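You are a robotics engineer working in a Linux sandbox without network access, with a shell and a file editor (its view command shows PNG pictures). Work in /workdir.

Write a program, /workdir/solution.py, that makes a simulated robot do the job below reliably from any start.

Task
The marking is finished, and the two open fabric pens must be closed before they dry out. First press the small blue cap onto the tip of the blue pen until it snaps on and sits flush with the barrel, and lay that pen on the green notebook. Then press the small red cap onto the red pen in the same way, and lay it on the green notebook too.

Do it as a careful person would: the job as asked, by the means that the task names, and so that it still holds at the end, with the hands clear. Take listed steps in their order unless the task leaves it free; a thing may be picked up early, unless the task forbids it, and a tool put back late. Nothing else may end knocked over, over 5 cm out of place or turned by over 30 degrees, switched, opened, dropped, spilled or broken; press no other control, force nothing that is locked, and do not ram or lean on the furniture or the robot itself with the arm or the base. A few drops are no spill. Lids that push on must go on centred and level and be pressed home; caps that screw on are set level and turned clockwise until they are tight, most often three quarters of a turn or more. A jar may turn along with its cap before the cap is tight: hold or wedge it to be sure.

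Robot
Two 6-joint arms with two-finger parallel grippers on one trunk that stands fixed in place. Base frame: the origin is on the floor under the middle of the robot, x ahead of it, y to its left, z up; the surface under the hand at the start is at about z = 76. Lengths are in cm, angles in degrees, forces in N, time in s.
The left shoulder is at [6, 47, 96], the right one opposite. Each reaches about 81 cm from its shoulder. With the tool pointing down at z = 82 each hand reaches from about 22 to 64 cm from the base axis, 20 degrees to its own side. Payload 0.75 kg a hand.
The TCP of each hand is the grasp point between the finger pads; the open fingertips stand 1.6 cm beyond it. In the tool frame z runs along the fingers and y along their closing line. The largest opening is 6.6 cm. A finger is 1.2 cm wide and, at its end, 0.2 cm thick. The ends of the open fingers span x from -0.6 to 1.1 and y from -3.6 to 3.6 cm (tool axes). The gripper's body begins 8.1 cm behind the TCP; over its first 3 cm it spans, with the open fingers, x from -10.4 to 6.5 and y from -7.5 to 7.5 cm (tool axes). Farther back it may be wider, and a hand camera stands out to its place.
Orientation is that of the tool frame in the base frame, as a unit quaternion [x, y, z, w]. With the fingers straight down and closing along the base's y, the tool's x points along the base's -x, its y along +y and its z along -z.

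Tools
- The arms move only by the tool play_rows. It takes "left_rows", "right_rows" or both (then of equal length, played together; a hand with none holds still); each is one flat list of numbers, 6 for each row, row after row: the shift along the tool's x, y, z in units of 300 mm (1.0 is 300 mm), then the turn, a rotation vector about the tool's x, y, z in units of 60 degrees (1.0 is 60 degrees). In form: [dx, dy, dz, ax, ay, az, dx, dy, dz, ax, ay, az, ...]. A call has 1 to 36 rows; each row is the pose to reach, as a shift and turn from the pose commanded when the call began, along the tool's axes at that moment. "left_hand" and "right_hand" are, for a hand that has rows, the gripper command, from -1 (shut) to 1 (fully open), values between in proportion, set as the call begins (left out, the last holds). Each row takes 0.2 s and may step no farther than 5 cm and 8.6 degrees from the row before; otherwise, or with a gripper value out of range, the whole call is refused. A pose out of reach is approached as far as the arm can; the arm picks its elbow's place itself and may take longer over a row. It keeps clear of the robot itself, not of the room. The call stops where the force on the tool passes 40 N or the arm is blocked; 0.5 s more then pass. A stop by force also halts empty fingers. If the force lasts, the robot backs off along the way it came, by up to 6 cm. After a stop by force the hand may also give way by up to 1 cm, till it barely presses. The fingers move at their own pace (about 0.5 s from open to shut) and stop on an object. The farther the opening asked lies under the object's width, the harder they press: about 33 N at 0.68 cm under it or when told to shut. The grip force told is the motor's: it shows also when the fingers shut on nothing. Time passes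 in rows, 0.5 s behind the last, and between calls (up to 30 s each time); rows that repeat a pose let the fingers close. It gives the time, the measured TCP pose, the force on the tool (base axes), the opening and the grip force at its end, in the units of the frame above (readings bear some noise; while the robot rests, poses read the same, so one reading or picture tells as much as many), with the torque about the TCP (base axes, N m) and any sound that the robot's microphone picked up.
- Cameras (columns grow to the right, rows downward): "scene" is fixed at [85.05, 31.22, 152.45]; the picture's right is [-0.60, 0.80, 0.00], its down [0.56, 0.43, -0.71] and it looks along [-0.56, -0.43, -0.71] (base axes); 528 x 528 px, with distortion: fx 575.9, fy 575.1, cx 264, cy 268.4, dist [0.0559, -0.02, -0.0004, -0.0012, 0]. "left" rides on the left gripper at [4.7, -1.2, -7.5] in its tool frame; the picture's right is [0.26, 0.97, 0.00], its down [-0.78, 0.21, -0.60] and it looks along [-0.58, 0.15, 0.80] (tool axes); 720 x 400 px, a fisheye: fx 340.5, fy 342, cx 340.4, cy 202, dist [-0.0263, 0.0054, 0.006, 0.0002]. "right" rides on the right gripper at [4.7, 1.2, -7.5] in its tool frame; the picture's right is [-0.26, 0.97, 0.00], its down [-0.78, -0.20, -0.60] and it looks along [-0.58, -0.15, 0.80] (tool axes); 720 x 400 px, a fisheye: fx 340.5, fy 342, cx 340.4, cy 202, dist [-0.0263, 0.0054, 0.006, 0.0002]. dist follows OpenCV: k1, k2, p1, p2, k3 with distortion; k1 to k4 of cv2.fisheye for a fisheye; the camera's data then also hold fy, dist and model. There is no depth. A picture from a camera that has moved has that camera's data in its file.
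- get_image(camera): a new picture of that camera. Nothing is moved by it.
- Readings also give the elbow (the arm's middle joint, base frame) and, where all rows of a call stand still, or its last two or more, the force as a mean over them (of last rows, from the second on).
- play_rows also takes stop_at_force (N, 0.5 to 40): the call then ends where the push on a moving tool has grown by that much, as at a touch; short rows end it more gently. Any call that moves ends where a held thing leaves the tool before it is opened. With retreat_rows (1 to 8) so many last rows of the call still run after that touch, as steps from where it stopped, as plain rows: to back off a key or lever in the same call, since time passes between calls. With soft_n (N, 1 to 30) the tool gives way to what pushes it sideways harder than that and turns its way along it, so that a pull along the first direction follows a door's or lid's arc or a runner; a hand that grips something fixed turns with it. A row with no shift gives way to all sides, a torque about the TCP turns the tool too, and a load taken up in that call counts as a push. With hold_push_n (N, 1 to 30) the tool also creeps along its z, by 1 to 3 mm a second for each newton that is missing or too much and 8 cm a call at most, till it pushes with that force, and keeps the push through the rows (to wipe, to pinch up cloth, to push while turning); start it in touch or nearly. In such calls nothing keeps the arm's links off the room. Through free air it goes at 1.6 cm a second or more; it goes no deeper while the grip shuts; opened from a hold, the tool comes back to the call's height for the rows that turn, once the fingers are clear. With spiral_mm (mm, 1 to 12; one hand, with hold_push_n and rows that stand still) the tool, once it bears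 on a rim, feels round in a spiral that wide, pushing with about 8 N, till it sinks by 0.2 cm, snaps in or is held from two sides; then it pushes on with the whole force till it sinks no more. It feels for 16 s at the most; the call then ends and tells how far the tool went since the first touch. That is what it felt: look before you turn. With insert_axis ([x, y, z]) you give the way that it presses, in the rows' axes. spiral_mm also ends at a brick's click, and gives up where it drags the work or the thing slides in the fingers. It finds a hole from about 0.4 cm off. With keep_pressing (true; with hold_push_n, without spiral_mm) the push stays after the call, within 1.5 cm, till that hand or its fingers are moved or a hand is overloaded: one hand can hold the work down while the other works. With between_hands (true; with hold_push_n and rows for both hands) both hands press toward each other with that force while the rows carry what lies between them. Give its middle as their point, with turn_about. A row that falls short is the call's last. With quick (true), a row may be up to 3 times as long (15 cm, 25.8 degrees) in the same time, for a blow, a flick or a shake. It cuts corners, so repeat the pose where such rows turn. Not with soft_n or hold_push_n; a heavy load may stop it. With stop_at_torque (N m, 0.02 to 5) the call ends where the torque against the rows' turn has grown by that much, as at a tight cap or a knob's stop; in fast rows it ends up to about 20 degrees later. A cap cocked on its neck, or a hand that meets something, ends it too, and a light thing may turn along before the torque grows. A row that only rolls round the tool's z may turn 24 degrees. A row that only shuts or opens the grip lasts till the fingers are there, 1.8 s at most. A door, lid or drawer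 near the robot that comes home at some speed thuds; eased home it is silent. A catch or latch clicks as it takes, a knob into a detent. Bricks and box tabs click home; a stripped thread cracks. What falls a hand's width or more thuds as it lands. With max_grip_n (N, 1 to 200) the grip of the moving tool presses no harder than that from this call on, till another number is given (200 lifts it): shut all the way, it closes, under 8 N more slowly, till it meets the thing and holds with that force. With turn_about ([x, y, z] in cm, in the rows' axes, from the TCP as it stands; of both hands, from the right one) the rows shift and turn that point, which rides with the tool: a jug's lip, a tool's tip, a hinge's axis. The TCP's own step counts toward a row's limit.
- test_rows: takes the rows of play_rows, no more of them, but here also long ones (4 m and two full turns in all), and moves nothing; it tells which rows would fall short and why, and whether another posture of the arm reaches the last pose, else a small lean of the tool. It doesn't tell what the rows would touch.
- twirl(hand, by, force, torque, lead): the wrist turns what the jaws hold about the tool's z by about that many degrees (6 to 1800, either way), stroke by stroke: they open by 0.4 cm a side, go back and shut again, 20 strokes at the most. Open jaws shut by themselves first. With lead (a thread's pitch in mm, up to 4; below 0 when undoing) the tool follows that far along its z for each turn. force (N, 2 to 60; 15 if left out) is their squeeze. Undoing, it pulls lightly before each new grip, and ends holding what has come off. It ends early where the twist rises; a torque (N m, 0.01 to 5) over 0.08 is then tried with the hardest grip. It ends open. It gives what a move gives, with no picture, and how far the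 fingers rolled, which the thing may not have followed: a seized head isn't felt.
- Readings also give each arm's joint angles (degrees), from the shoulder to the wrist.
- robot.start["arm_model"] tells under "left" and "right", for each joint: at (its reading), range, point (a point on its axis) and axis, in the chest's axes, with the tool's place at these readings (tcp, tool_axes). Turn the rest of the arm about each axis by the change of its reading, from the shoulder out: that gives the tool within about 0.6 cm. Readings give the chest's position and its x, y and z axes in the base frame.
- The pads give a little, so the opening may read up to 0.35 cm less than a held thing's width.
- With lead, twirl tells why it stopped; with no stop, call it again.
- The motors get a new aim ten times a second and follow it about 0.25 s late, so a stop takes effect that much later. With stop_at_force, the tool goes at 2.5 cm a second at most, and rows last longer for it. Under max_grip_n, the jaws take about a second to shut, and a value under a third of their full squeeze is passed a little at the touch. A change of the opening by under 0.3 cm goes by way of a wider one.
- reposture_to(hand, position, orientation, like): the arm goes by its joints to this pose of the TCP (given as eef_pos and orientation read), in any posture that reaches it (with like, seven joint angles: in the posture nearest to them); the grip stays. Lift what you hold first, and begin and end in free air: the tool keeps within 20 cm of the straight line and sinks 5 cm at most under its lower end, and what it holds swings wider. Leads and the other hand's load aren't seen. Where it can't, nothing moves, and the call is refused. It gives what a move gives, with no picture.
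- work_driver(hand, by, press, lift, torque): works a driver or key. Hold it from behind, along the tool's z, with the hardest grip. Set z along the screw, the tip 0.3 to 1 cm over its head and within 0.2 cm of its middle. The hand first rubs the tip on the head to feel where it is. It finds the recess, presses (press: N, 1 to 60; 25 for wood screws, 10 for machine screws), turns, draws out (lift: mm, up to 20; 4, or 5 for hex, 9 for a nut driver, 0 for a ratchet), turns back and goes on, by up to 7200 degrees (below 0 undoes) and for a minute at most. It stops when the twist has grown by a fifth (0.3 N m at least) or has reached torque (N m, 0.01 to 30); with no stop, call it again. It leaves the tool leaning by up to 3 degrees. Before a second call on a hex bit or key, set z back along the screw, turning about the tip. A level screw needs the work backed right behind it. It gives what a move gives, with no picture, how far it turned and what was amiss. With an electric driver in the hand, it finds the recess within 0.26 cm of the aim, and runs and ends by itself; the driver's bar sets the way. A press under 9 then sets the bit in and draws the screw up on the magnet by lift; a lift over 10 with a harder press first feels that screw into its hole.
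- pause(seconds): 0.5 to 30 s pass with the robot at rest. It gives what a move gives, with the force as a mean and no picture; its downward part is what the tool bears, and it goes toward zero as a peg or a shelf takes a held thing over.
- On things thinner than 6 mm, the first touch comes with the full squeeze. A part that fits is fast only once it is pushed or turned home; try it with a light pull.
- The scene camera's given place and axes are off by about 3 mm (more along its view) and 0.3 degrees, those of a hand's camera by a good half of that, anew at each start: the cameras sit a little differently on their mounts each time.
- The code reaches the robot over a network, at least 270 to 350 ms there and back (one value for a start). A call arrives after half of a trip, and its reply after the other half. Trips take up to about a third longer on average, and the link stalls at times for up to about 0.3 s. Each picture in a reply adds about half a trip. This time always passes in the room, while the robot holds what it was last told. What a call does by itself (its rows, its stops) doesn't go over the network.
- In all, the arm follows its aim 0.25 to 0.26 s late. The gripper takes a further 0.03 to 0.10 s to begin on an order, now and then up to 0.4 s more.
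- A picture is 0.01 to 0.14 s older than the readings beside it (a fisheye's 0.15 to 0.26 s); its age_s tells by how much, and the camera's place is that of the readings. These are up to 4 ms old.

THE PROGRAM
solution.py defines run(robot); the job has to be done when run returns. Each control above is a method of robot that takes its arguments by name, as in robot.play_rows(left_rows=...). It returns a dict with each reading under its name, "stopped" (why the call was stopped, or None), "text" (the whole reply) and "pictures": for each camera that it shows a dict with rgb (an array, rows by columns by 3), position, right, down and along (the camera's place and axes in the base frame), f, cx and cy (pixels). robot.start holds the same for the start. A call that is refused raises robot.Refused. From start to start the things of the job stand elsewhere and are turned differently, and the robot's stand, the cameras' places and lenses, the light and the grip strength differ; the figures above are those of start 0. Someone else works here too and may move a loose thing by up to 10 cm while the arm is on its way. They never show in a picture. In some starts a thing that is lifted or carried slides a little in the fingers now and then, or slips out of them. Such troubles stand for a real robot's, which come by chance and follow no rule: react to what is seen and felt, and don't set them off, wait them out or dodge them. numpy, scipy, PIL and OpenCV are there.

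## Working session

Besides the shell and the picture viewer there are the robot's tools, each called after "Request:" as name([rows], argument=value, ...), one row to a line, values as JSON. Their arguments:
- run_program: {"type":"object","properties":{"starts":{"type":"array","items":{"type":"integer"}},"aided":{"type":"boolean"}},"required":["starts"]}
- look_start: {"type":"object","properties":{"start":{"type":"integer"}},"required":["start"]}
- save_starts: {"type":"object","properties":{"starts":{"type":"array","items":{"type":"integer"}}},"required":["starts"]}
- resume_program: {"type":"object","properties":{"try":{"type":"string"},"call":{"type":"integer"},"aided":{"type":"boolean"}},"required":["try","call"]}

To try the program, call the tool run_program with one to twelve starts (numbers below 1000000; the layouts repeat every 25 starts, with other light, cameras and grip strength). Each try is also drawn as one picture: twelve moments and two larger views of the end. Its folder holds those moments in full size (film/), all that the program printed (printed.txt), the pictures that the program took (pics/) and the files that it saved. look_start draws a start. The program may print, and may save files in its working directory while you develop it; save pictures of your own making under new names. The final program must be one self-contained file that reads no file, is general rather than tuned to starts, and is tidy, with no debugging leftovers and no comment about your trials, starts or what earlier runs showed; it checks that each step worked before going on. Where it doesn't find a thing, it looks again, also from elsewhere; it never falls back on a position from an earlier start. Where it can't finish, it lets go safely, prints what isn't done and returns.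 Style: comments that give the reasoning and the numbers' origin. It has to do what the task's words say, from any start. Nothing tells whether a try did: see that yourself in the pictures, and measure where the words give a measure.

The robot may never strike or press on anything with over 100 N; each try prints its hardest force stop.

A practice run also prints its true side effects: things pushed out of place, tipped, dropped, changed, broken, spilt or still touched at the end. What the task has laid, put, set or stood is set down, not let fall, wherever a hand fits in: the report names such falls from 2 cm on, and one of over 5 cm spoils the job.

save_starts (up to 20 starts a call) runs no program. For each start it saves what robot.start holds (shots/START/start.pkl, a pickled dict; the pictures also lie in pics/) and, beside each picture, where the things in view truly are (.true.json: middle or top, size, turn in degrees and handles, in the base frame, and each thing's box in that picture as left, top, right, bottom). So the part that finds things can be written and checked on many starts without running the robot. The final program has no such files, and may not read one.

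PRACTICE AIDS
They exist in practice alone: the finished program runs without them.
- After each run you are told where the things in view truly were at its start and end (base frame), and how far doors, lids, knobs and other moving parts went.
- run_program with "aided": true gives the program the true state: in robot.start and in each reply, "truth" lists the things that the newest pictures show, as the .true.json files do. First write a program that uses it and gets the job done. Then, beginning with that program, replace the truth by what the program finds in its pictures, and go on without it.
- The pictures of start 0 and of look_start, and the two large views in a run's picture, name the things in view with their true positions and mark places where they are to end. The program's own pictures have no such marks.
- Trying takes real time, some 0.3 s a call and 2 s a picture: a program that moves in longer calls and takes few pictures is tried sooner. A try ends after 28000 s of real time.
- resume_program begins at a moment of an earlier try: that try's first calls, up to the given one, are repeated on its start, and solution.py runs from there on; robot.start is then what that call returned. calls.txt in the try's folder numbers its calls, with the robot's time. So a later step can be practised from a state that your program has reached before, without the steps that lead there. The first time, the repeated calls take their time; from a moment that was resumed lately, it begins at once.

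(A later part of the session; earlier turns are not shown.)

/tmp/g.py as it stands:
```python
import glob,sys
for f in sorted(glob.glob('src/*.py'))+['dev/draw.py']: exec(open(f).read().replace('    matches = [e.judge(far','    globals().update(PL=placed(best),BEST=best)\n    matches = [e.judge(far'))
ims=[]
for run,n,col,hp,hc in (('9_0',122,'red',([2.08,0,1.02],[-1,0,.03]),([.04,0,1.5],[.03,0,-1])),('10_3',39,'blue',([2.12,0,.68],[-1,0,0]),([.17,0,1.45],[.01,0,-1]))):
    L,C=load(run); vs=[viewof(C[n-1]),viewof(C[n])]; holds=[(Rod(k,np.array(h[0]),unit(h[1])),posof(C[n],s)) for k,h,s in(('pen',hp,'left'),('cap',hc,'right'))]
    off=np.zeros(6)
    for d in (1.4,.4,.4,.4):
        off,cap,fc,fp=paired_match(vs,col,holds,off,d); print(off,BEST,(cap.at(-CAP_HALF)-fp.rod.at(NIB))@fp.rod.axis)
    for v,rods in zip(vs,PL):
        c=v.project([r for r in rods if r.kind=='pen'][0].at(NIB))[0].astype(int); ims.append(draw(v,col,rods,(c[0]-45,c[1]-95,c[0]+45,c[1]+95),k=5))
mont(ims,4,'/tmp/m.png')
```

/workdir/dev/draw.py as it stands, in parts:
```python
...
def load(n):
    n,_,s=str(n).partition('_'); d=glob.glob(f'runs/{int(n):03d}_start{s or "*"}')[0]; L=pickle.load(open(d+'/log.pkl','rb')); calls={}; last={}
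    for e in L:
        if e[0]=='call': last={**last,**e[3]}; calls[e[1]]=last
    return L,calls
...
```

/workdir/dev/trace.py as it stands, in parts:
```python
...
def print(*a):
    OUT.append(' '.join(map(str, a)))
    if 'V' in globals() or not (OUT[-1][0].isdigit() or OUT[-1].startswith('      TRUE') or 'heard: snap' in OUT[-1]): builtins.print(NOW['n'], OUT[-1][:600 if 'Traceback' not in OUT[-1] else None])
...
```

View /tmp/m.png

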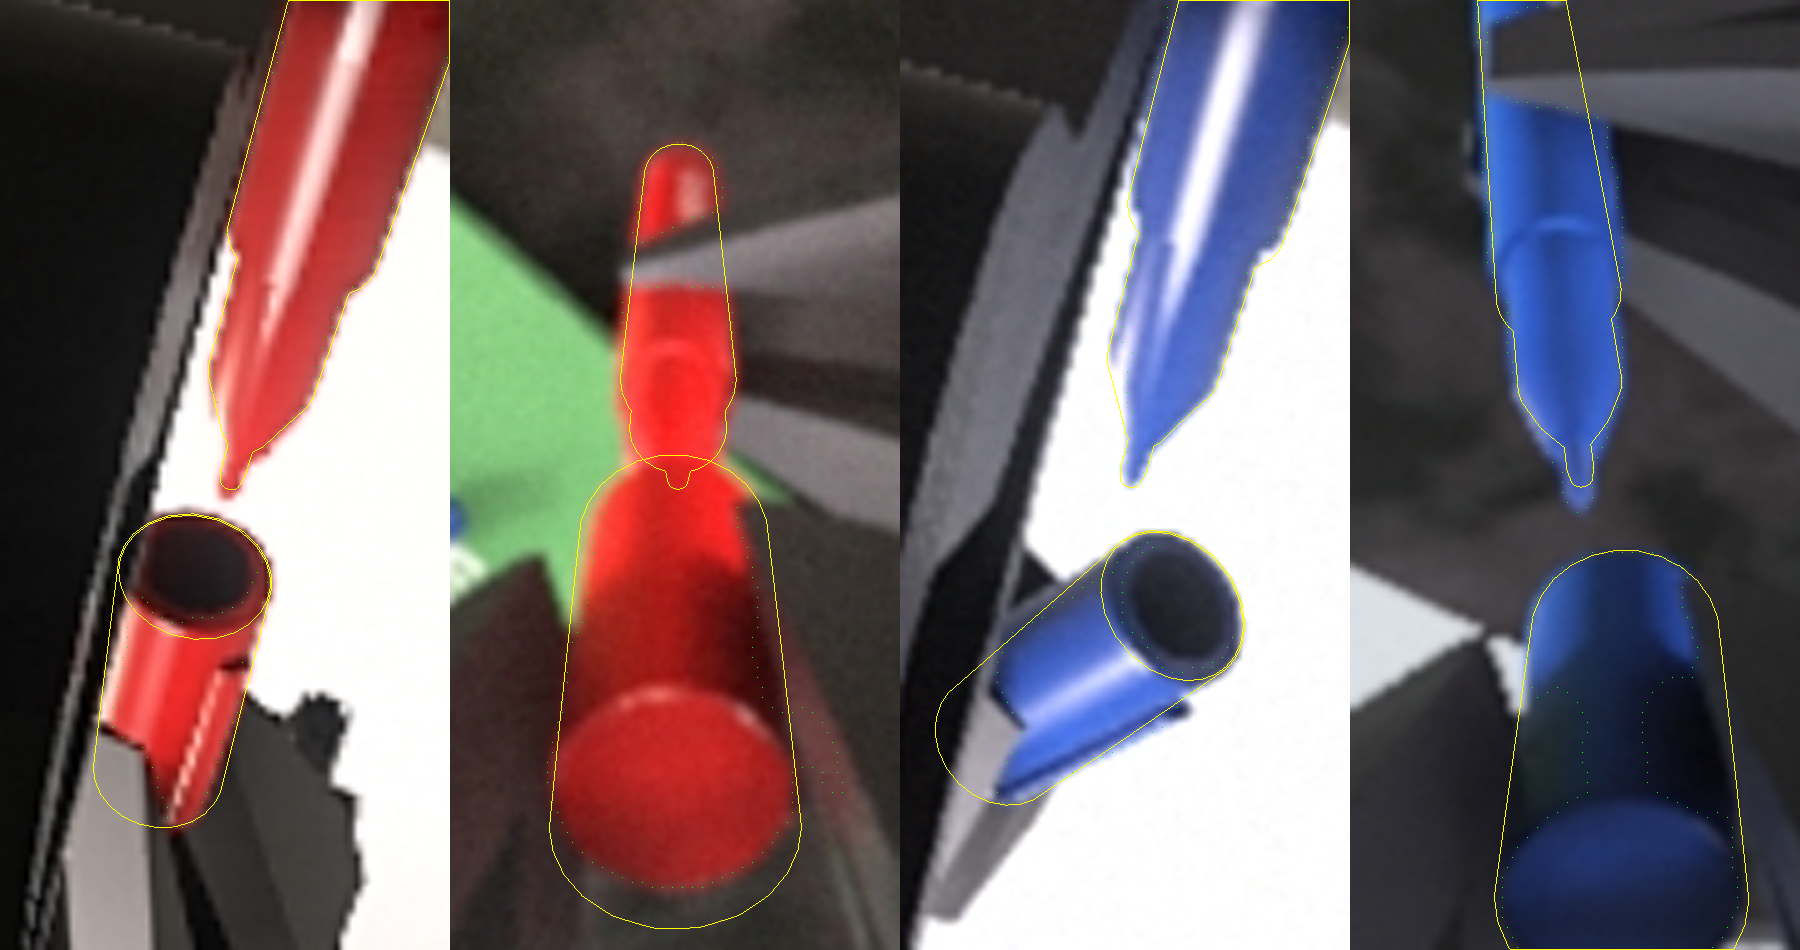

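```bash
cd /workdir && python3 -c "
import json
for t in json.load(open('shots/0/pics/000_scene.true.json'))['things'][:5]: print(t)"; sed -i 's/0\.65)/0.57)/g' src/10_head.py; grep -n "0.57" src/10_head.py; export OMP_NUM_THREADS=1; (python3 dev/t_pair.py 9_0 9_1 10_6 10_7 > /tmp/a.txt 2>&1 &); python3 dev/t_pair.py 10_2:32 10_5:41 10_3:32,39 10_4:51 | cut -c1-125; python3 /tmp/g.py | cut -c1-150; sleep 10; cat /tmp/a.txt | cut -c1-125
```

```text
{'name': 'blue fabric pen', 'centre': [41.3, 13.7, 76.5], 'size': [1.1, 1.0, 13.5], 'yaw': -3.0, 'tilt': 90, 'foot_top_z': [75.8, 77.2], 'box': [307, 391, 385, 445]}
{'name': 'notebook', 'centre': [51.8, -14.4, 76.7], 'size': [15.5, 21.0, 1.3], 'yaw': 76.0, 'tilt': 0, 'foot_top_z': [76.0, 77.4], 'box': [75, 310, 240, 444]}
{'name': 'red fabric pen', 'centre': [33.3, 13.7, 76.5], 'size': [1.1, 1.0, 13.5], 'yaw': -3.0, 'tilt': 90, 'foot_top_z': [75.8, 77.2], 'box': [335, 356, 411, 406]}
{'name': 'pen cap', 'centre': [37.0, -7.0, 77.7], 'size': [1.3, 1.3, 3.4], 'yaw': -90.0, 'tilt': 0, 'foot_top_z': [76.0, 79.4], 'box': [248, 320, 257, 338]}
{'name': 'pen cap', 'centre': [31.0, -7.0, 77.7], 'size': [1.3, 1.3, 3.4], 'yaw': -90.0, 'tilt': 0, 'foot_top_z': [76.0, 79.4], 'box': [270, 298, 278, 316]}
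36:    "cap": [[(-CAP_HALF, 0.57), (CAP_HALF, 0.57)]],
37:    "capped": [BARREL, [(SHOULDER, 0.57), (SHOULDER + 2 * CAP_HALF, 0.57)]],
39:MOUTH = [(-CAP_HALF, 0.57)]
10_2 32 1.5s [ 1.68  0.89 -0.42  0.03  0.04] 0.00 0.00 0.96 0.69 [-1.53 -1.13] gap 2.66/2.14 [ 2.8 -3.1] piv -2 WAS [-0.19 0.
10_5 41 1.3s [ 2.25  1.68 -0.04 -0.01  0.  ] 0.00 0.00 0.96 0.64 [-2.07 -2.18] gap 3.33/4.12 [ 1.1 -2.6] piv -0 WAS [-0.88 -1
10_3 32 1.4s [0.53 0.64 0.26 0.05 0.01] 0.98 0.48 0.99 0.80 [-0.53 -0.18] gap 2.07/1.66 [-1.1  3.6] piv -3 WAS [-0.67 -0.62 0
10_3 35 1.2s [ 0.83  0.44  0.37  0.02 -0.05] 0.99 0.56 1.00 0.82 [0.06 0.7 ] gap 0.56/0.18 [-11.4 -12. ] piv -2 WAS [-0.27 0.
10_3 39 1.2s [ 0.93  0.47  0.42  0.   -0.08] 0.99 0.58 0.99 0.82 [0.37 0.5 ] gap 0.84/0.46 [-12.1 -13.8] piv -2 WAS [-0. -0.0
10_4 34 1.4s [ 0.37  0.62 -0.07 -0.18  0.05] 0.97 0.53 0.81 0.87 [ 0.41 -0.84] gap 2.15/1.27 [12.1 -4.2] piv -0 WAS [ 0.45 -0
10_4 38 1.1s [ 0.37  0.63  0.42 -0.21  0.13] 0.99 0.51 0.98 0.73 [ 0.15 -0.08] gap 0.65/-0.22 [1.6 0.3] piv -0 WAS [ 0.23 -0.
10_4 43 1.1s [ 0.55  0.51  0.61 -0.19  0.1 ] 0.99 0.50 0.93 0.63 [-0.53  0.74] gap 2.40/1.28 [-5.3  4.9] piv -1 WAS [-0.47 0.
10_4 46 1.1s [ 0.29  0.5   0.62 -0.16  0.13] 0.99 0.49 0.98 0.69 [0.23 0.05] gap 0.87/0.11 [0.5 1.9] piv -2 WAS [0.22 0.09 0.
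10_4 51 1.1s [ 0.36  0.48  0.59 -0.16  0.13] 0.98 0.53 0.99 0.69 [ 0.05 -0.05] gap 1.43/0.52 [1.2 2.5] piv -3 WAS [0.07 0. 0.
[ 0.05  0.22 -0.36 -0.07  0.01 -0.  ] [ 0.04  0.16 -0.61 -0.71  0.14  0.53  0.69  0.04  0.2   0.23  0.   -0.8  -0.1   0.25 -0.04] 1.0902739487951585
[ 0.05  0.23 -0.47 -0.07  0.02  0.  ] [-0.02  0.03 -0.18 -0.07  0.04  0.48  0.61  0.02  0.25  0.24 -0.11 -0.59 -0.25  0.49 -0.13] 1.178447575389334
[ 0.04  0.24 -0.49 -0.07  0.02  0.  ] [-0.01  0.02 -0.04 -0.01  0.01  0.52  0.64  0.03  0.27  0.26 -0.13 -0.58 -0.26  0.5  -0.12] 1.184566578729375
[ 0.04  0.24 -0.5  -0.07  0.02  0.  ] [-0.    0.01 -0.01 -0.    0.01  0.52  0.64  0.03  0.27  0.27 -0.14 -0.57 -0.25  0.5  -0.12] 1.1862847149237834
[ 0.91  0.58  0.21 -0.01 -0.07 -0.  ] [ 0.65  0.42  0.35 -0.75  0.14 -0.    1.09 -1.49 -0.05  0.11  0.16 -0.28 -0.16  0.4  -0.21] 0.9995540211230295
[ 0.96  0.53  0.35 -0.02 -0.09 -0.  ] [ 0.13 -0.14  0.23 -0.23  0.05 -0.07  0.96 -1.5  -0.12  0.06  0.18 -0.29 -0.21  0.33 -0.16] 0.8872843412860918
[ 0.96  0.51  0.39 -0.01 -0.09 -0.  ] [ 0.01 -0.05  0.08 -0.03 -0.02 -0.12  0.94 -1.5  -0.15  0.04  0.21 -0.32 -0.2   0.32 -0.16] 0.8620211467168805
[ 0.96  0.5   0.41 -0.01 -0.09 -0.  ] [ 0.   -0.02  0.02 -0.   -0.01 -0.14  0.93 -1.5  -0.16  0.04  0.21 -0.33 -0.2   0.32 -0.16] 0.8562648098543527
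9_0 30 1.4s [ 0.15  0.34 -0.6  -0.06  0.01] 0.98 0.51 0.98 0.78 [-0.12 -0.42] gap 2.43/2.05 [6.  1.6] piv -2 WAS [-0.16 -0.42
9_0 34 1.1s [ 0.03  0.45 -0.7  -0.08  0.03] 0.99 0.55 1.00 0.78 [0.12 0.05] gap 0.95/0.46 [3.1 3.4] piv -5 WAS [0.16 0.15 0.0
9_0 37 1.1s [ 0.01  0.52 -0.72 -0.08  0.03] 0.98 0.54 1.00 0.78 [ 0.   -0.13] gap 0.88/0.35 [2.2 2.2] piv -3 WAS [-0.06 -0.11
9_0 117 1.5s [ 0.21  0.14 -0.37 -0.06  0.  ] 0.98 0.57 0.98 0.83 [-0.2   0.19] gap 2.28/1.85 [5.4 3.3] piv -3 WAS [-0.12 0.32
9_0 122 1.1s [ 0.07  0.22 -0.43 -0.07  0.01] 0.99 0.59 1.00 0.83 [0.05 0.  ] gap 1.16/0.75 [2.  1.4] piv -2 WAS [-0.05 0.02 -
9_1 32 1.4s [-0.55 -0.03 -0.56 -0.05  0.01] 0.97 0.40 0.94 0.81 [0.65 0.36] gap 2.98/2.38 [3.5 2.3] piv -1 WAS [0.67 0.51 0.0
9_1 36 1.0s [-0.71  0.06 -0.65 -0.06  0.03] 0.98 0.41 0.99 0.81 [ 0.02 -0.07] gap 1.25/0.86 [1.9 1.8] piv -2 WAS [ 0. -0.05 -
9_1 113 1.5s [-0.59 -0.09 -0.5  -0.05  0.01] 0.98 0.53 0.95 0.80 [0.57 0.42] gap 2.50/2.27 [4.  2.2] piv -1 WAS [0.58 0.43 0.
9_1 118 1.1s [-0.71 -0.07 -0.58 -0.05  0.03] 0.98 0.55 1.00 0.79 [ 0.05 -0.01] gap 1.16/0.75 [3.9 3.1] piv -4 WAS [ 0.06 -0. 
10_6 41 1.4s [-1.06 -0.5  -0.08 -0.1   0.08] 0.97 0.46 0.88 0.81 [1.27 0.8 ] gap 2.06/1.58 [6.9 0.2] piv -2 WAS [ 1.17 0.86 -
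10_6 45 1.1s [-1.14 -0.31 -0.05 -0.07  0.11] 0.98 0.47 0.99 0.73 [-0.04 -0.1 ] gap 0.98/0.45 [1.8 2.9] piv -3 WAS [-0.02 -0.0
10_6 141 1.4s [-0.76 -1.08  0.88 -0.07  0.08] 0.98 0.62 0.89 0.85 [0.88 1.25] gap 2.52/2.13 [ 4.8 -2.8] piv -3 WAS [ 0.93 1.3
10_6 147 1.1s [-0.96 -1.02  0.95 -0.07  0.09] 0.99 0.60 0.98 0.84 [ 0.15 -0.1 ] gap 1.18/0.76 [1.5 2.3] piv -4 WAS [ 0.18 -0.
10_6 152 1.1s [-0.97 -1.01  0.94 -0.07  0.1 ] 0.98 0.57 0.97 0.83 [ 0.06 -0.06] gap 1.24/0.76 [1.2 1.9] piv -3 WAS [0.13 0.01
10_7 40 1.3s [-1.38 -0.96 -0.62 -0.12 -0.04] 0.97 0.51 0.95 0.97 [1.73 1.16] gap 2.64/2.36 [8.2 3.3] piv -1 WAS [1.7 1.28 0.2
10_7 44 1.0s [-1.5  -1.   -0.66 -0.1  -0.03] 0.98 0.54 1.00 0.78 [-0.04  0.07] gap 0.83/0.46 [1.6 2.9] piv -3 WAS [-0.07 0.07
10_7 131 1.4s [-1.27 -1.07 -0.62 -0.1  -0.06] 0.98 0.59 0.98 0.97 [1.44 1.47] gap 2.36/2.25 [7.3 7. ] piv -2 WAS [1.44 1.53 0
10_7 135 1.1s [-1.39 -1.06 -0.58 -0.08 -0.04] 0.99 0.60 1.00 0.82 [-0.03  0.06] gap 0.97/0.67 [2.  2.4] piv -3 WAS [-0.03 0.1
```

View /tmp/m.png

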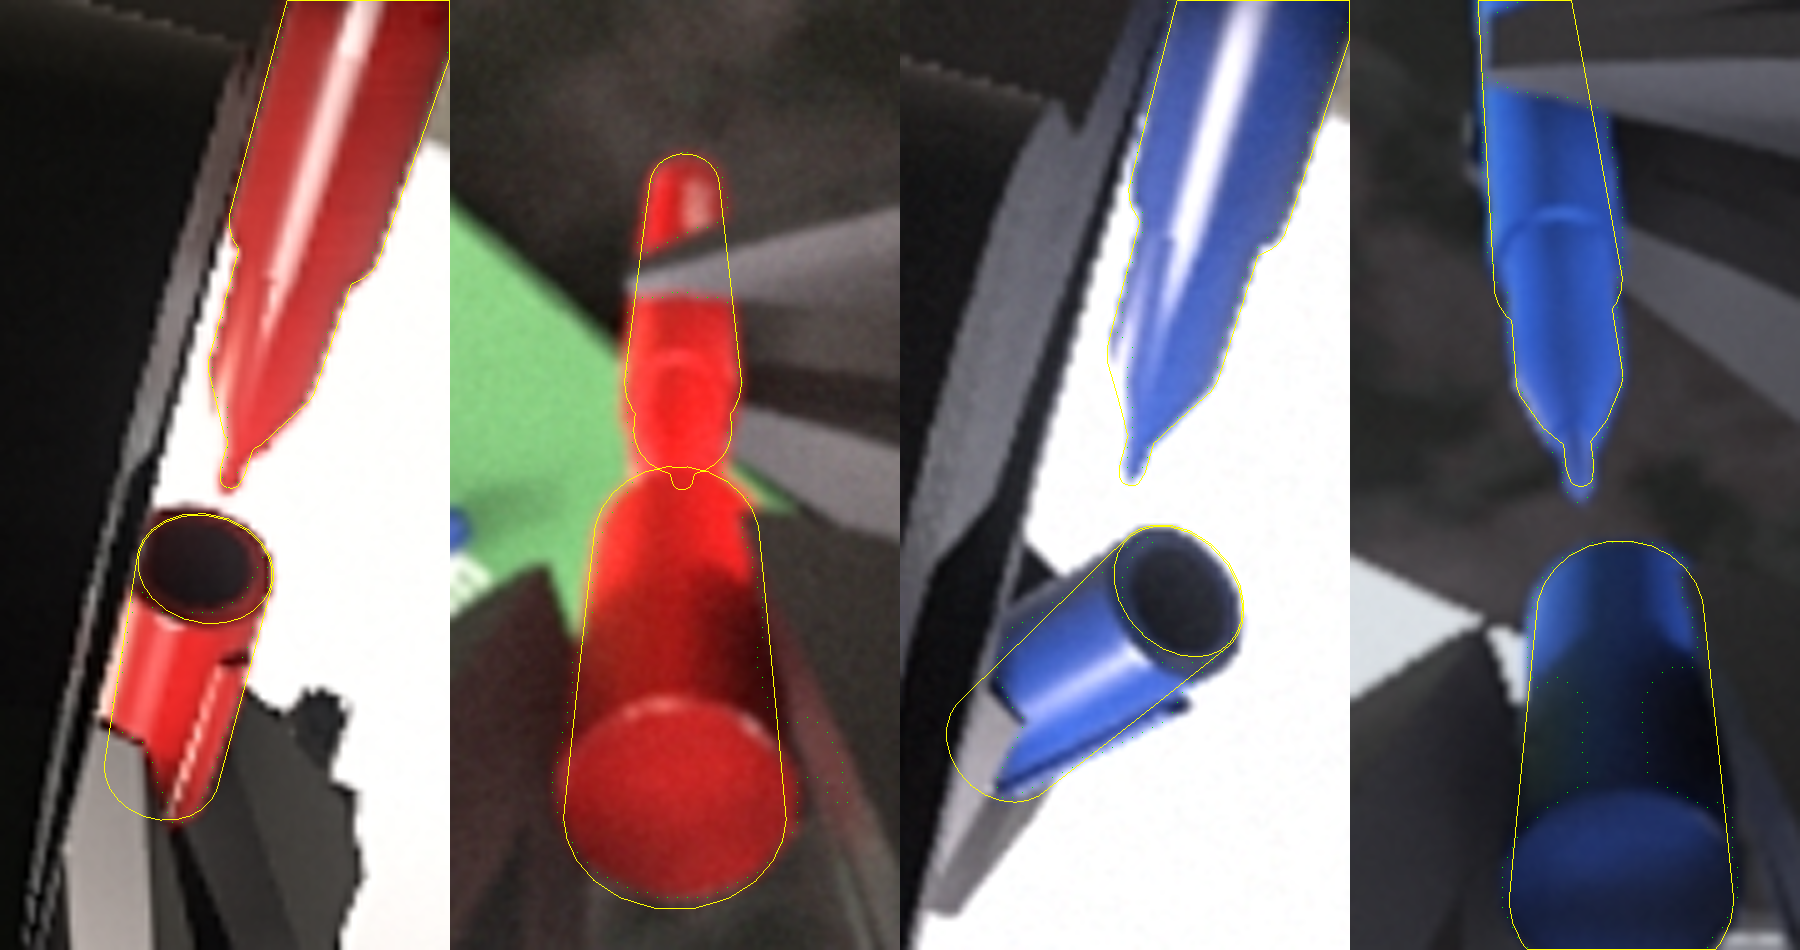

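```bash
cd /workdir && ls -la . src dev && cat src/10_head.py && cat src/20_vision.py
```

```text
.:
total 92
drwxr-xr-x  8 agent agent  4096 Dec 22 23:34 .
drwxr-xr-x 22 root  root   4096 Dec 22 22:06 ..
drwxr-xr-x  2 agent agent  4096 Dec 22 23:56 dev
drwxr-xr-x  2 agent agent  4096 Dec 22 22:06 pics
drwxr-xr-x 16 agent agent  4096 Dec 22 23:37 runs
drwxr-xr-x 42 agent agent  4096 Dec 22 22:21 shots
-rw-r--r--  1 agent agent 54834 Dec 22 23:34 solution.py
drwxr-xr-x  2 agent agent  4096 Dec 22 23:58 src
drwxr-xr-x  3 agent agent  4096 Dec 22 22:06 start0

dev:
total 124
drwxr-xr-x 2 agent agent  4096 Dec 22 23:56 .
drwxr-xr-x 8 agent agent  4096 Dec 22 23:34 ..
-rw-r--r-- 1 agent agent  2218 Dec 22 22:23 base.py
-rwxr-xr-x 1 agent agent   254 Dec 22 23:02 build.sh
-rw-r--r-- 1 agent agent   516 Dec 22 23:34 calls.py
-rw-r--r-- 1 agent agent  1128 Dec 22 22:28 cam.py
-rw-r--r-- 1 agent agent  2009 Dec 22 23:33 draw.py
-rw-r--r-- 1 agent agent  1101 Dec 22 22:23 e1.py
-rw-r--r-- 1 agent agent  1219 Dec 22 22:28 e2.py
-rw-r--r-- 1 agent agent   648 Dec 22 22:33 e3.py
-rw-r--r-- 1 agent agent   474 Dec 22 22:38 e4.py
-rw-r--r-- 1 agent agent   880 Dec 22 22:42 e5.py
-rw-r--r-- 1 agent agent  2213 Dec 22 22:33 fine.py
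-rw-r--r-- 1 agent agent   581 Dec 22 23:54 fits.py
-rw-r--r-- 1 agent agent  1138 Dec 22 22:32 fric.py
-rw-r--r-- 1 agent agent  1152 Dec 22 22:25 kin.py
-rw-r--r-- 1 agent agent   562 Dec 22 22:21 lay.py
-rw-r--r-- 1 agent agent  6841 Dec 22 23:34 mock.py
-rw-r--r-- 1 agent agent   610 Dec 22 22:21 mont.py
-rw-r--r-- 1 agent agent  1461 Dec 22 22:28 st0.py
-rw-r--r-- 1 agent agent   432 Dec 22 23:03 sub.py
-rw-r--r-- 1 agent agent  1888 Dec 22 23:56 t_pair.py
-rw-r--r-- 1 agent agent   872 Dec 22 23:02 t_reach.py
-rw-r--r-- 1 agent agent  1453 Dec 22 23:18 t_scene.py
-rw-r--r-- 1 agent agent  4518 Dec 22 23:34 trace.py
-rw-r--r-- 1 agent agent 12990 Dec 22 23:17 vision_outline.py

src:
total 64
drwxr-xr-x 2 agent agent  4096 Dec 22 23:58 .
drwxr-xr-x 8 agent agent  4096 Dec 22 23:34 ..
-rw-r--r-- 1 agent agent  3658 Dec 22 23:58 10_head.py
-rw-r--r-- 1 agent agent 13352 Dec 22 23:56 20_vision.py
-rw-r--r-- 1 agent agent 10833 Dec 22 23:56 30_arm.py
-rw-r--r-- 1 agent agent 23165 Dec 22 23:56 40_job.py
"""Cap the blue and then the red fabric pen and lay each on the green notebook.

One hand takes the pen and holds it tip up; the other sets the cap on from above
and presses until the snap is heard, then takes the barrel and lays the pen down.

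The hands truly lie millimetres and degrees from where they are read, but that
offset hardly changes over a short way. So every fine move aims at what the
hand's own camera has just measured, and the readings only steer the last bit.
Lengths are in cm and angles in degrees.
"""
from collections import namedtuple
from itertools import product

import cv2
import numpy as np
from numpy.linalg import norm
from scipy import ndimage
from scipy.linalg import block_diag
from scipy.spatial.transform import Rotation

TABLE = 76.0              # height of the work surface, from the robot's description
BOOK_TOP = TABLE + 1.35   # the notebook is 21 x 15.5 x 1.35
BOOK_SIZE = np.array([21.0, 15.5])
X, Y, UP = np.eye(3)
# Where a barrel sits in the fingers: in the middle of their ends (x = -0.6 to 1.1)
# and a little more than its radius behind their tips (z = 1.6).
PADS = np.array([0.25, 0.0, 0.9])

# Pens and caps are bodies of revolution, given as convex parts, each a list of
# (place along the axis, radius) as measured in close-ups. The axis runs from
# tail to tip, and in a cap from its mouth to its closed end.
NIB, SHOULDER, CAP_HALF = 6.75, 4.1, 1.7
BARREL = [(-NIB, 0.38), (-6.55, 0.52), (SHOULDER, 0.52)]
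SHAPES = {
    "pen": [BARREL, [(3.0, 0.4), (5.5, 0.4), (6.25, 0.12)], [(5.5, 0.1), (NIB, 0.08)]],
    "cap": [[(-CAP_HALF, 0.57), (CAP_HALF, 0.57)]],
    "capped": [BARREL, [(SHOULDER, 0.57), (SHOULDER + 2 * CAP_HALF, 0.57)]],
}
MOUTH = [(-CAP_HALF, 0.57)]


class Setback(Exception):
    """A step did not work; the job goes on from what the hands now hold."""


# ---------------------------------------------------------------- geometry

def unit(v):
    return np.asarray(v, float) / norm(v)


def flat(v):
    """The horizontal part of a vector."""
    return np.array([v[0], v[1], 0.0])


def across(v, axis):
    """The part of v at right angles to a unit axis."""
    return v - axis * (v @ axis)


def turn(vector):
    return Rotation.from_rotvec(vector, degrees=True).as_matrix()


def turn_vector(matrix):
    return Rotation.from_matrix(matrix).as_rotvec(degrees=True)


def axes(first, second):
    """Right-handed axes (as columns): the first as given, the second as near as can be."""
    first = unit(first)
    second = unit(across(np.asarray(second, float), first))
    return np.column_stack([first, second, np.cross(first, second)])


class Pose(namedtuple("Pose", "p R")):
    """A tool's place and axes."""

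    def shifted(self, by):
        return Pose(self.p + by, self.R)

    def backed(self, by):
        return self.shifted(-by * self.R[:, 2])


class Rod(namedtuple("Rod", "kind middle axis")):
    """A pen, a cap or a capped pen, in the base frame or in a tool's frame."""

    def at(self, place):
        return self.middle + place * self.axis

    def in_tool(self, pose):
        return Rod(self.kind, pose.R.T @ (self.middle - pose.p), pose.R.T @ self.axis)

    def in_base(self, pose):
        return Rod(self.kind, pose.p + pose.R @ self.middle, pose.R @ self.axis)

    def changed(self, change):
        return Rod(self.kind, self.middle + change[:3], unit(self.axis + change[3:]))

    def spine(self):
        """Points along the axis from end to end."""
        parts = SHAPES[self.kind]
        return np.linspace(self.at(parts[0][0][0]), self.at(parts[-1][-1][0]), 15)

    @property
    def stands(self):
        return abs(self.axis[2]) > 0.7


# ------------------------------------------------------------------ seeing

# A pixel has a colour if that channel exceeds both others by a share of itself
# plus a floor for the grain, or by the ceiling (pale, glossy spots). Red needs
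# the largest share because the room is warm in tone; glare bleaches the notebook.
COLOURS = {"red": (0, 0.28, 4, 55), "green": (1, 0.04, 9, 20), "blue": (2, 0.2, 4, 40)}

# How well a rod explains a picture: the share of the colour near it that lies inside
# its silhouette, the share of the silhouette that has that colour, and the fit's cost.
Match = namedtuple("Match", "rod agrees filled cost")


def pure_red(rgb, excess):
    """Where red has as much blue in it as green, judged against the picture's greys.

    As a share of the red's excess, crimson cloth has 0.15 or more blue over, wood 0.45 under.
    """
    _, green, blue = np.moveaxis(rgb + 1, 2, 0)
    top = rgb.max(axis=2)
    grey = (np.ptp(rgb, axis=2) < 0.35 * top) & (top > 25) & (top < 230)
    cast = np.quantile(np.append((blue / green)[grey], 1), 0.8)   # most greys here are warm
    tint = blue / cast - green
    return ndimage.binary_opening((tint > -0.45 * excess) & (tint < 0.12 * excess))


class View:
    """A picture with its camera."""

    def __init__(self, picture):
        self.rgb = np.asarray(picture["rgb"])
        self.eye = np.array(picture["position"], float)
        self.R = axes(picture["right"], picture["down"])
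        self.f = picture["f"]
        self.K = np.array([[self.f, 0, picture["cx"]],
                           [0, picture.get("fy", self.f), picture["cy"]], [0, 0, 1.0]])
        self.dist = np.array(picture.get("dist", np.zeros(5)), float)
        self.lens = cv2.fisheye if picture.get("model") == "fisheye" else cv2
        self.masks = {}

    def project(self, points):
        local = (np.reshape(points, (-1, 3)) - self.eye) @ self.R
        none = np.zeros(3)
        return self.lens.projectPoints(local[:, None], none, none, self.K, self.dist)[0][:, 0]

    def rays(self, pixels):
        pixels = np.array(pixels, float).reshape(-1, 1, 2)
        plane = self.lens.undistortPoints(pixels, self.K, self.dist)[:, 0]
        rays = np.column_stack([plane, np.ones(len(plane))]) @ self.R.T
        return rays / norm(rays, axis=1, keepdims=True)

    def at_height(self, pixels, z):
        rays = self.rays(pixels)
        return self.eye + rays * ((z - self.eye[2]) / np.minimum(rays[:, 2:], -0.05))

    def mask(self, colour):
        if colour not in self.masks:
            channel, share, floor, ceiling = COLOURS[colour]
            rgb = cv2.GaussianBlur(self.rgb.astype(np.float32), (0, 0), 0.9)
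            excess = rgb[..., channel] - np.delete(rgb, channel, axis=2).max(axis=2)
            mask = excess > np.minimum(share * rgb[..., channel] + floor, ceiling)
            if colour == "red":
                mask &= pure_red(rgb, excess)
            # A blurred edge truly lies where the colour has fallen to about half.
            mask &= excess > 0.5 * cv2.dilate(excess, np.ones((5, 5)))
            # What a pen throws on the fingers beside it has a fifth of its colour.
            mask &= excess > 0.22 * cv2.dilate(excess, np.ones((61, 61)))
            # Closing bridges the glints and the lettering on a barrel.
            brush = cv2.getStructuringElement(cv2.MORPH_ELLIPSE, (5, 5))
            self.masks[colour] = cv2.morphologyEx(mask.astype(np.uint8), cv2.MORPH_CLOSE, brush)
        return self.masks[colour]

    def outlines(self, colour):
        """The border pixels of each patch of a colour."""
        found = cv2.findContours(self.mask(colour), cv2.RETR_EXTERNAL, cv2.CHAIN_APPROX_NONE)[0]
        return [outline[:, 0] for outline in found if cv2.contourArea(outline) >= 12]


SUPPORT_ANGLES = np.radians(np.linspace(-90, 90, 13))


def clearance(eye, rays, rod, parts=None):
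    """By how many cm each ray misses the rod, or some parts of it (a hit: below 0).

    Seen along a ray, each ring of the rod is an ellipse and a convex part is their
    hull; the distance to a hull is the largest one over its supporting lines.
    """
    offset = eye - rod.middle
    cos = rays @ rod.axis
    sin = np.sqrt(np.maximum(1 - cos ** 2, 1e-6))
    beside = np.abs(rays @ np.cross(rod.axis, offset)) / sin
    along = (offset @ rod.axis - cos * (rays @ offset)) / sin
    c, s = np.cos(SUPPORT_ANGLES)[:, None], np.sin(SUPPORT_ANGLES)[:, None]
    ray_reach = c * beside + s * along
    ring_shift, ring_reach = s * sin, np.sqrt(c ** 2 + (s * cos) ** 2)

    def to_part(part):
        reach = np.max([place * ring_shift + radius * ring_reach for place, radius in part], axis=0)
        return (ray_reach - reach).max(axis=0)

    return np.min([to_part(part) for part in parts or SHAPES[rod.kind]], axis=0)


class Evidence:
    """What the pixels within some reach of one or two guessed rods say about them."""

    # The cost of a square cm of colour left outside the silhouette, where being off the
    # guess by one sigma costs 1: clear edges then win, faint ones leave the guess alone.
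    TRUST = 30

    def __init__(self, view, colour, guesses, reach):
        spines = np.vstack([rod.spine() for rod in guesses])
        pixel_size = np.zeros(view.rgb.shape[:2], np.float32)   # in cm, where a rod may be
        for centre, size in zip(view.project(spines), norm(spines - view.eye, axis=1) / view.f):
            centre = np.clip(centre, -2000, 2000).astype(int).tolist()
            cv2.circle(pixel_size, centre, int((reach + 0.8) / size), float(size), -1)
        pixel_size[0, 0] = size   # never none
        # An even scatter (the R2 pattern) of 6000 pixels stands for them all.
        row, column = np.nonzero(pixel_size)
        share = min(1.0, 6000 / len(row))
        chosen = (0.7549 * row + 0.5698 * column) % 1 < share
        pixels = row[chosen], column[chosen]
        self.eye, self.rays = view.eye, view.rays(np.column_stack(pixels[::-1]))
        self.pixel = pixel_size[pixels]
        self.coloured = view.mask(colour)[pixels] > 0
        self.cover = (view.mask("green")[pixels] > 0) | (view.rgb[pixels][:, 1] > 225)
        bright = np.clip((view.rgb[pixels].max(axis=1) - 50.0) / 60, 0, 1)
        # Two layers: the silhouette, and a cap's mouth, which shows as a black disc. Other
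        # colours say less than the rod's own (fingers, glints), and dark ones least (shadow).
        self.wanted = np.array([self.coloured, ~self.coloured & (bright == 0)], float)
        weights = [np.where(self.coloured, 1.0, 0.15 + 0.35 * bright), np.where(self.coloured, 0.4, 0.25)]
        self.weights = self.pixel * np.sqrt(np.array(weights) * self.TRUST / share)
        self.known = {}

    def misses(self, rod):
        """Each ray's clearance from a rod and from its mouth; a fit asks for many twice."""
        key = rod.kind, *rod.middle, *rod.axis
            self.known[key] = misses = np.full(self.wanted.shape, np.inf)
            misses[0] = clearance(self.eye, self.rays, rod)
            if rod.kind == "cap" and (self.eye - rod.at(-CAP_HALF)) @ rod.axis < 0:
                misses[1] = clearance(self.eye, self.rays, rod, [MOUTH])

    def misfits(self, rods, blur):
        """Each pixel's weighted error, for silhouettes with an edge blurred by some cm."""
        misses = np.min([self.misses(rod) for rod in rods], axis=0)
        # The heavier weight inside would push the edge out by about a third of the blur.
        inside = 0.5 - 0.5 * np.tanh(misses / np.maximum(blur, self.pixel) - 0.3)
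        return (self.weights * (inside - self.wanted)).ravel()

    def judge(self, rod, cost=0.0, hidden_by=None):
        miss = self.misses(rod)[0]
        if hidden_by:
            miss = np.where(self.misses(hidden_by)[0] < 0.05, np.inf, miss)
        near, on, inside = (np.sum(self.coloured & (miss < by)) for by in (1, 0.05 + self.pixel, 0))
        return Match(rod, on / (1 + near), inside / (1 + np.sum(miss < 0)), cost)

    def on_cover(self, rod):
        """Whether all round the rod is the notebook's green, or its white lettering and glare."""
        ring = np.abs(self.misses(rod)[0] - 0.6) < 0.3
        return np.sum(self.cover & ring) > 0.75 * np.sum(ring)


def leeway(rod, shift, tilt, normal=UP, shift_normal=None, tilt_normal=None):
    """How far a guess may be off (one sigma), with other figures along a normal if given.

    The six rows are the changes of the rod's middle and axis for five parameters.
    """
    along = np.outer(normal, normal)
    spread = np.zeros((6, 5))
    spread[:3, :3] = shift * (np.eye(3) - along) + (shift_normal or shift) * along
    sideways = axes(rod.axis, np.eye(3)[np.argmin(np.abs(rod.axis))])[:, 1:]
    tilts = tilt * (np.eye(3) - along) + (tilt_normal or tilt) * along
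    spread[3:, 3:] = np.radians(tilts) @ sideways
    return spread


def fit(misfits, count, probes):
    """The parameters (each expected at 0, sigma 1) with the least misfit, and its cost.

    The first five are also started from the best two of so many random probes.
    """
    def cost(x, blur):
        return np.sum(misfits(x, blur) ** 2) + x @ x

    def refine(x, blurs):
        for blur in blurs:
            misfit = misfits(x, blur)
            slope = np.array([misfits(x + d, blur) - misfit for d in 0.005 * np.eye(count)]) / 0.005
            # Against a sharp mask, Gauss-Newton steps come out half as long again.
            x = x - np.linalg.solve(1.6 * slope @ slope.T + np.eye(count), slope @ misfit + x)
        return x

    scatter = np.random.default_rng(0).normal(size=(probes, count)) * (np.arange(count) < 5)
    tries = [np.zeros(count)] + sorted(scatter, key=lambda x: cost(x, 0.3))[:2]
    best = min((refine(x, (0.3, 0.2, 0.15, 0.12, 0.1)) for x in tries), key=lambda x: cost(x, 0.1))
    best = refine(best, (0.1, 0.07, 0.07, 0.05, 0.05, 0.04, 0.04))
    return best, cost(best, 0.04)


def locate(evidence, guess, spread, probes=0):
    """Find a rod within the leeway of a guess."""
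    best, cost = fit(lambda x, blur: evidence.misfits([guess.changed(spread @ x)], blur), 5, probes)
    return evidence.judge(guess.changed(spread @ best), cost)


def resting_match(view, colour, kind, outline, ground=TABLE):
    """The resting rod of a kind that best explains a patch; or None."""
    points = view.at_height(outline, ground + 0.55)
    way = np.linalg.svd(points - points.mean(axis=0), full_matrices=False)[2][0]
    spans = (points - points.mean(axis=0)) @ np.column_stack([way, np.cross(way, UP)])
    length, width = np.ptp(spans, axis=0)
    middle = points.mean(axis=0) + way * (spans[:, 0].max() - length / 2)
    # Seen from aside, a standing cap covers up to 9 of the table behind it.
    if not (0.6 < width < 3.5 and (1 < length < 9 if kind == "cap" else 10 < length < 19)):
        return None
    guesses = [Rod(kind, middle, way), Rod(kind, middle, -way)]
    evidence = Evidence(view, colour, guesses[:1], 1.5)
    if ground == TABLE and evidence.on_cover(guesses[0]):
        return resting_match(view, colour, kind, outline, BOOK_TOP)
    if kind == "cap":
        guesses.append(Rod(kind, view.at_height(outline.mean(axis=0), ground + CAP_HALF)[0], UP))
    # Height and level are known but for the camera's own error.
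    matches = [locate(evidence, guess, leeway(guess, 1.0, 3 if guess.stands else 15, UP, 0.4, 3))
               for guess in guesses]
    # From afar, a standing cap looks like one that lies pointing away; it is the likelier.
    return min(matches, key=lambda match: match.cost - 3 * match.rod.stands)


def resting_rods(view, colour, kind, near, reach):
    """The rods of a colour and kind that rest within reach of a point, the nearest first."""
    matches = [resting_match(view, colour, kind, outline) for outline in view.outlines(colour)]
    rods = [m.rod for m in matches if m and m.agrees > 0.85 and m.filled > 0.6]
    rods.sort(key=lambda rod: norm(rod.middle - near))
    return [rod for rod in rods if norm(rod.middle - near) < reach]


class Book(namedtuple("Book", "middle R size")):
    """The rectangle round what has been seen of the notebook, its long side first."""

    @classmethod
    def around(cls, points):
        def boxed(yaw):
            R = turn(yaw * UP)
            low, high = (points @ R).min(axis=0), (points @ R).max(axis=0)
            return cls(R @ (low + high) / 2, R, (high - low)[:2])

        def waste(book):
            # Three corners fit two equal boxes; the one along the diagonal is too long.
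            return np.prod(book.size + 3 * np.maximum(book.size - BOOK_SIZE, 0))

        return min(map(boxed, range(0, 180, 2)), key=waste)

    @property
    def whole(self):
        return bool(np.all(np.abs(self.size - BOOK_SIZE - 0.8) < 1.9))

    def margins(self, points):
        """How far inside the edge each point lies."""
        return (BOOK_SIZE / 2 - np.abs((points - self.middle) @ self.R)[:, :2]).min(axis=1)


def green_points(view):
    """The border of all green on the table; the notebook's sides show below its top."""
    patches = [view.at_height(outline, BOOK_TOP - 0.5) for outline in view.outlines("green")]
    patches = [p for p in patches if np.ptp(p, axis=0).max() > 3 and np.abs(p).max() < 110]
    return np.vstack(patches + [np.empty((0, 3))])
```

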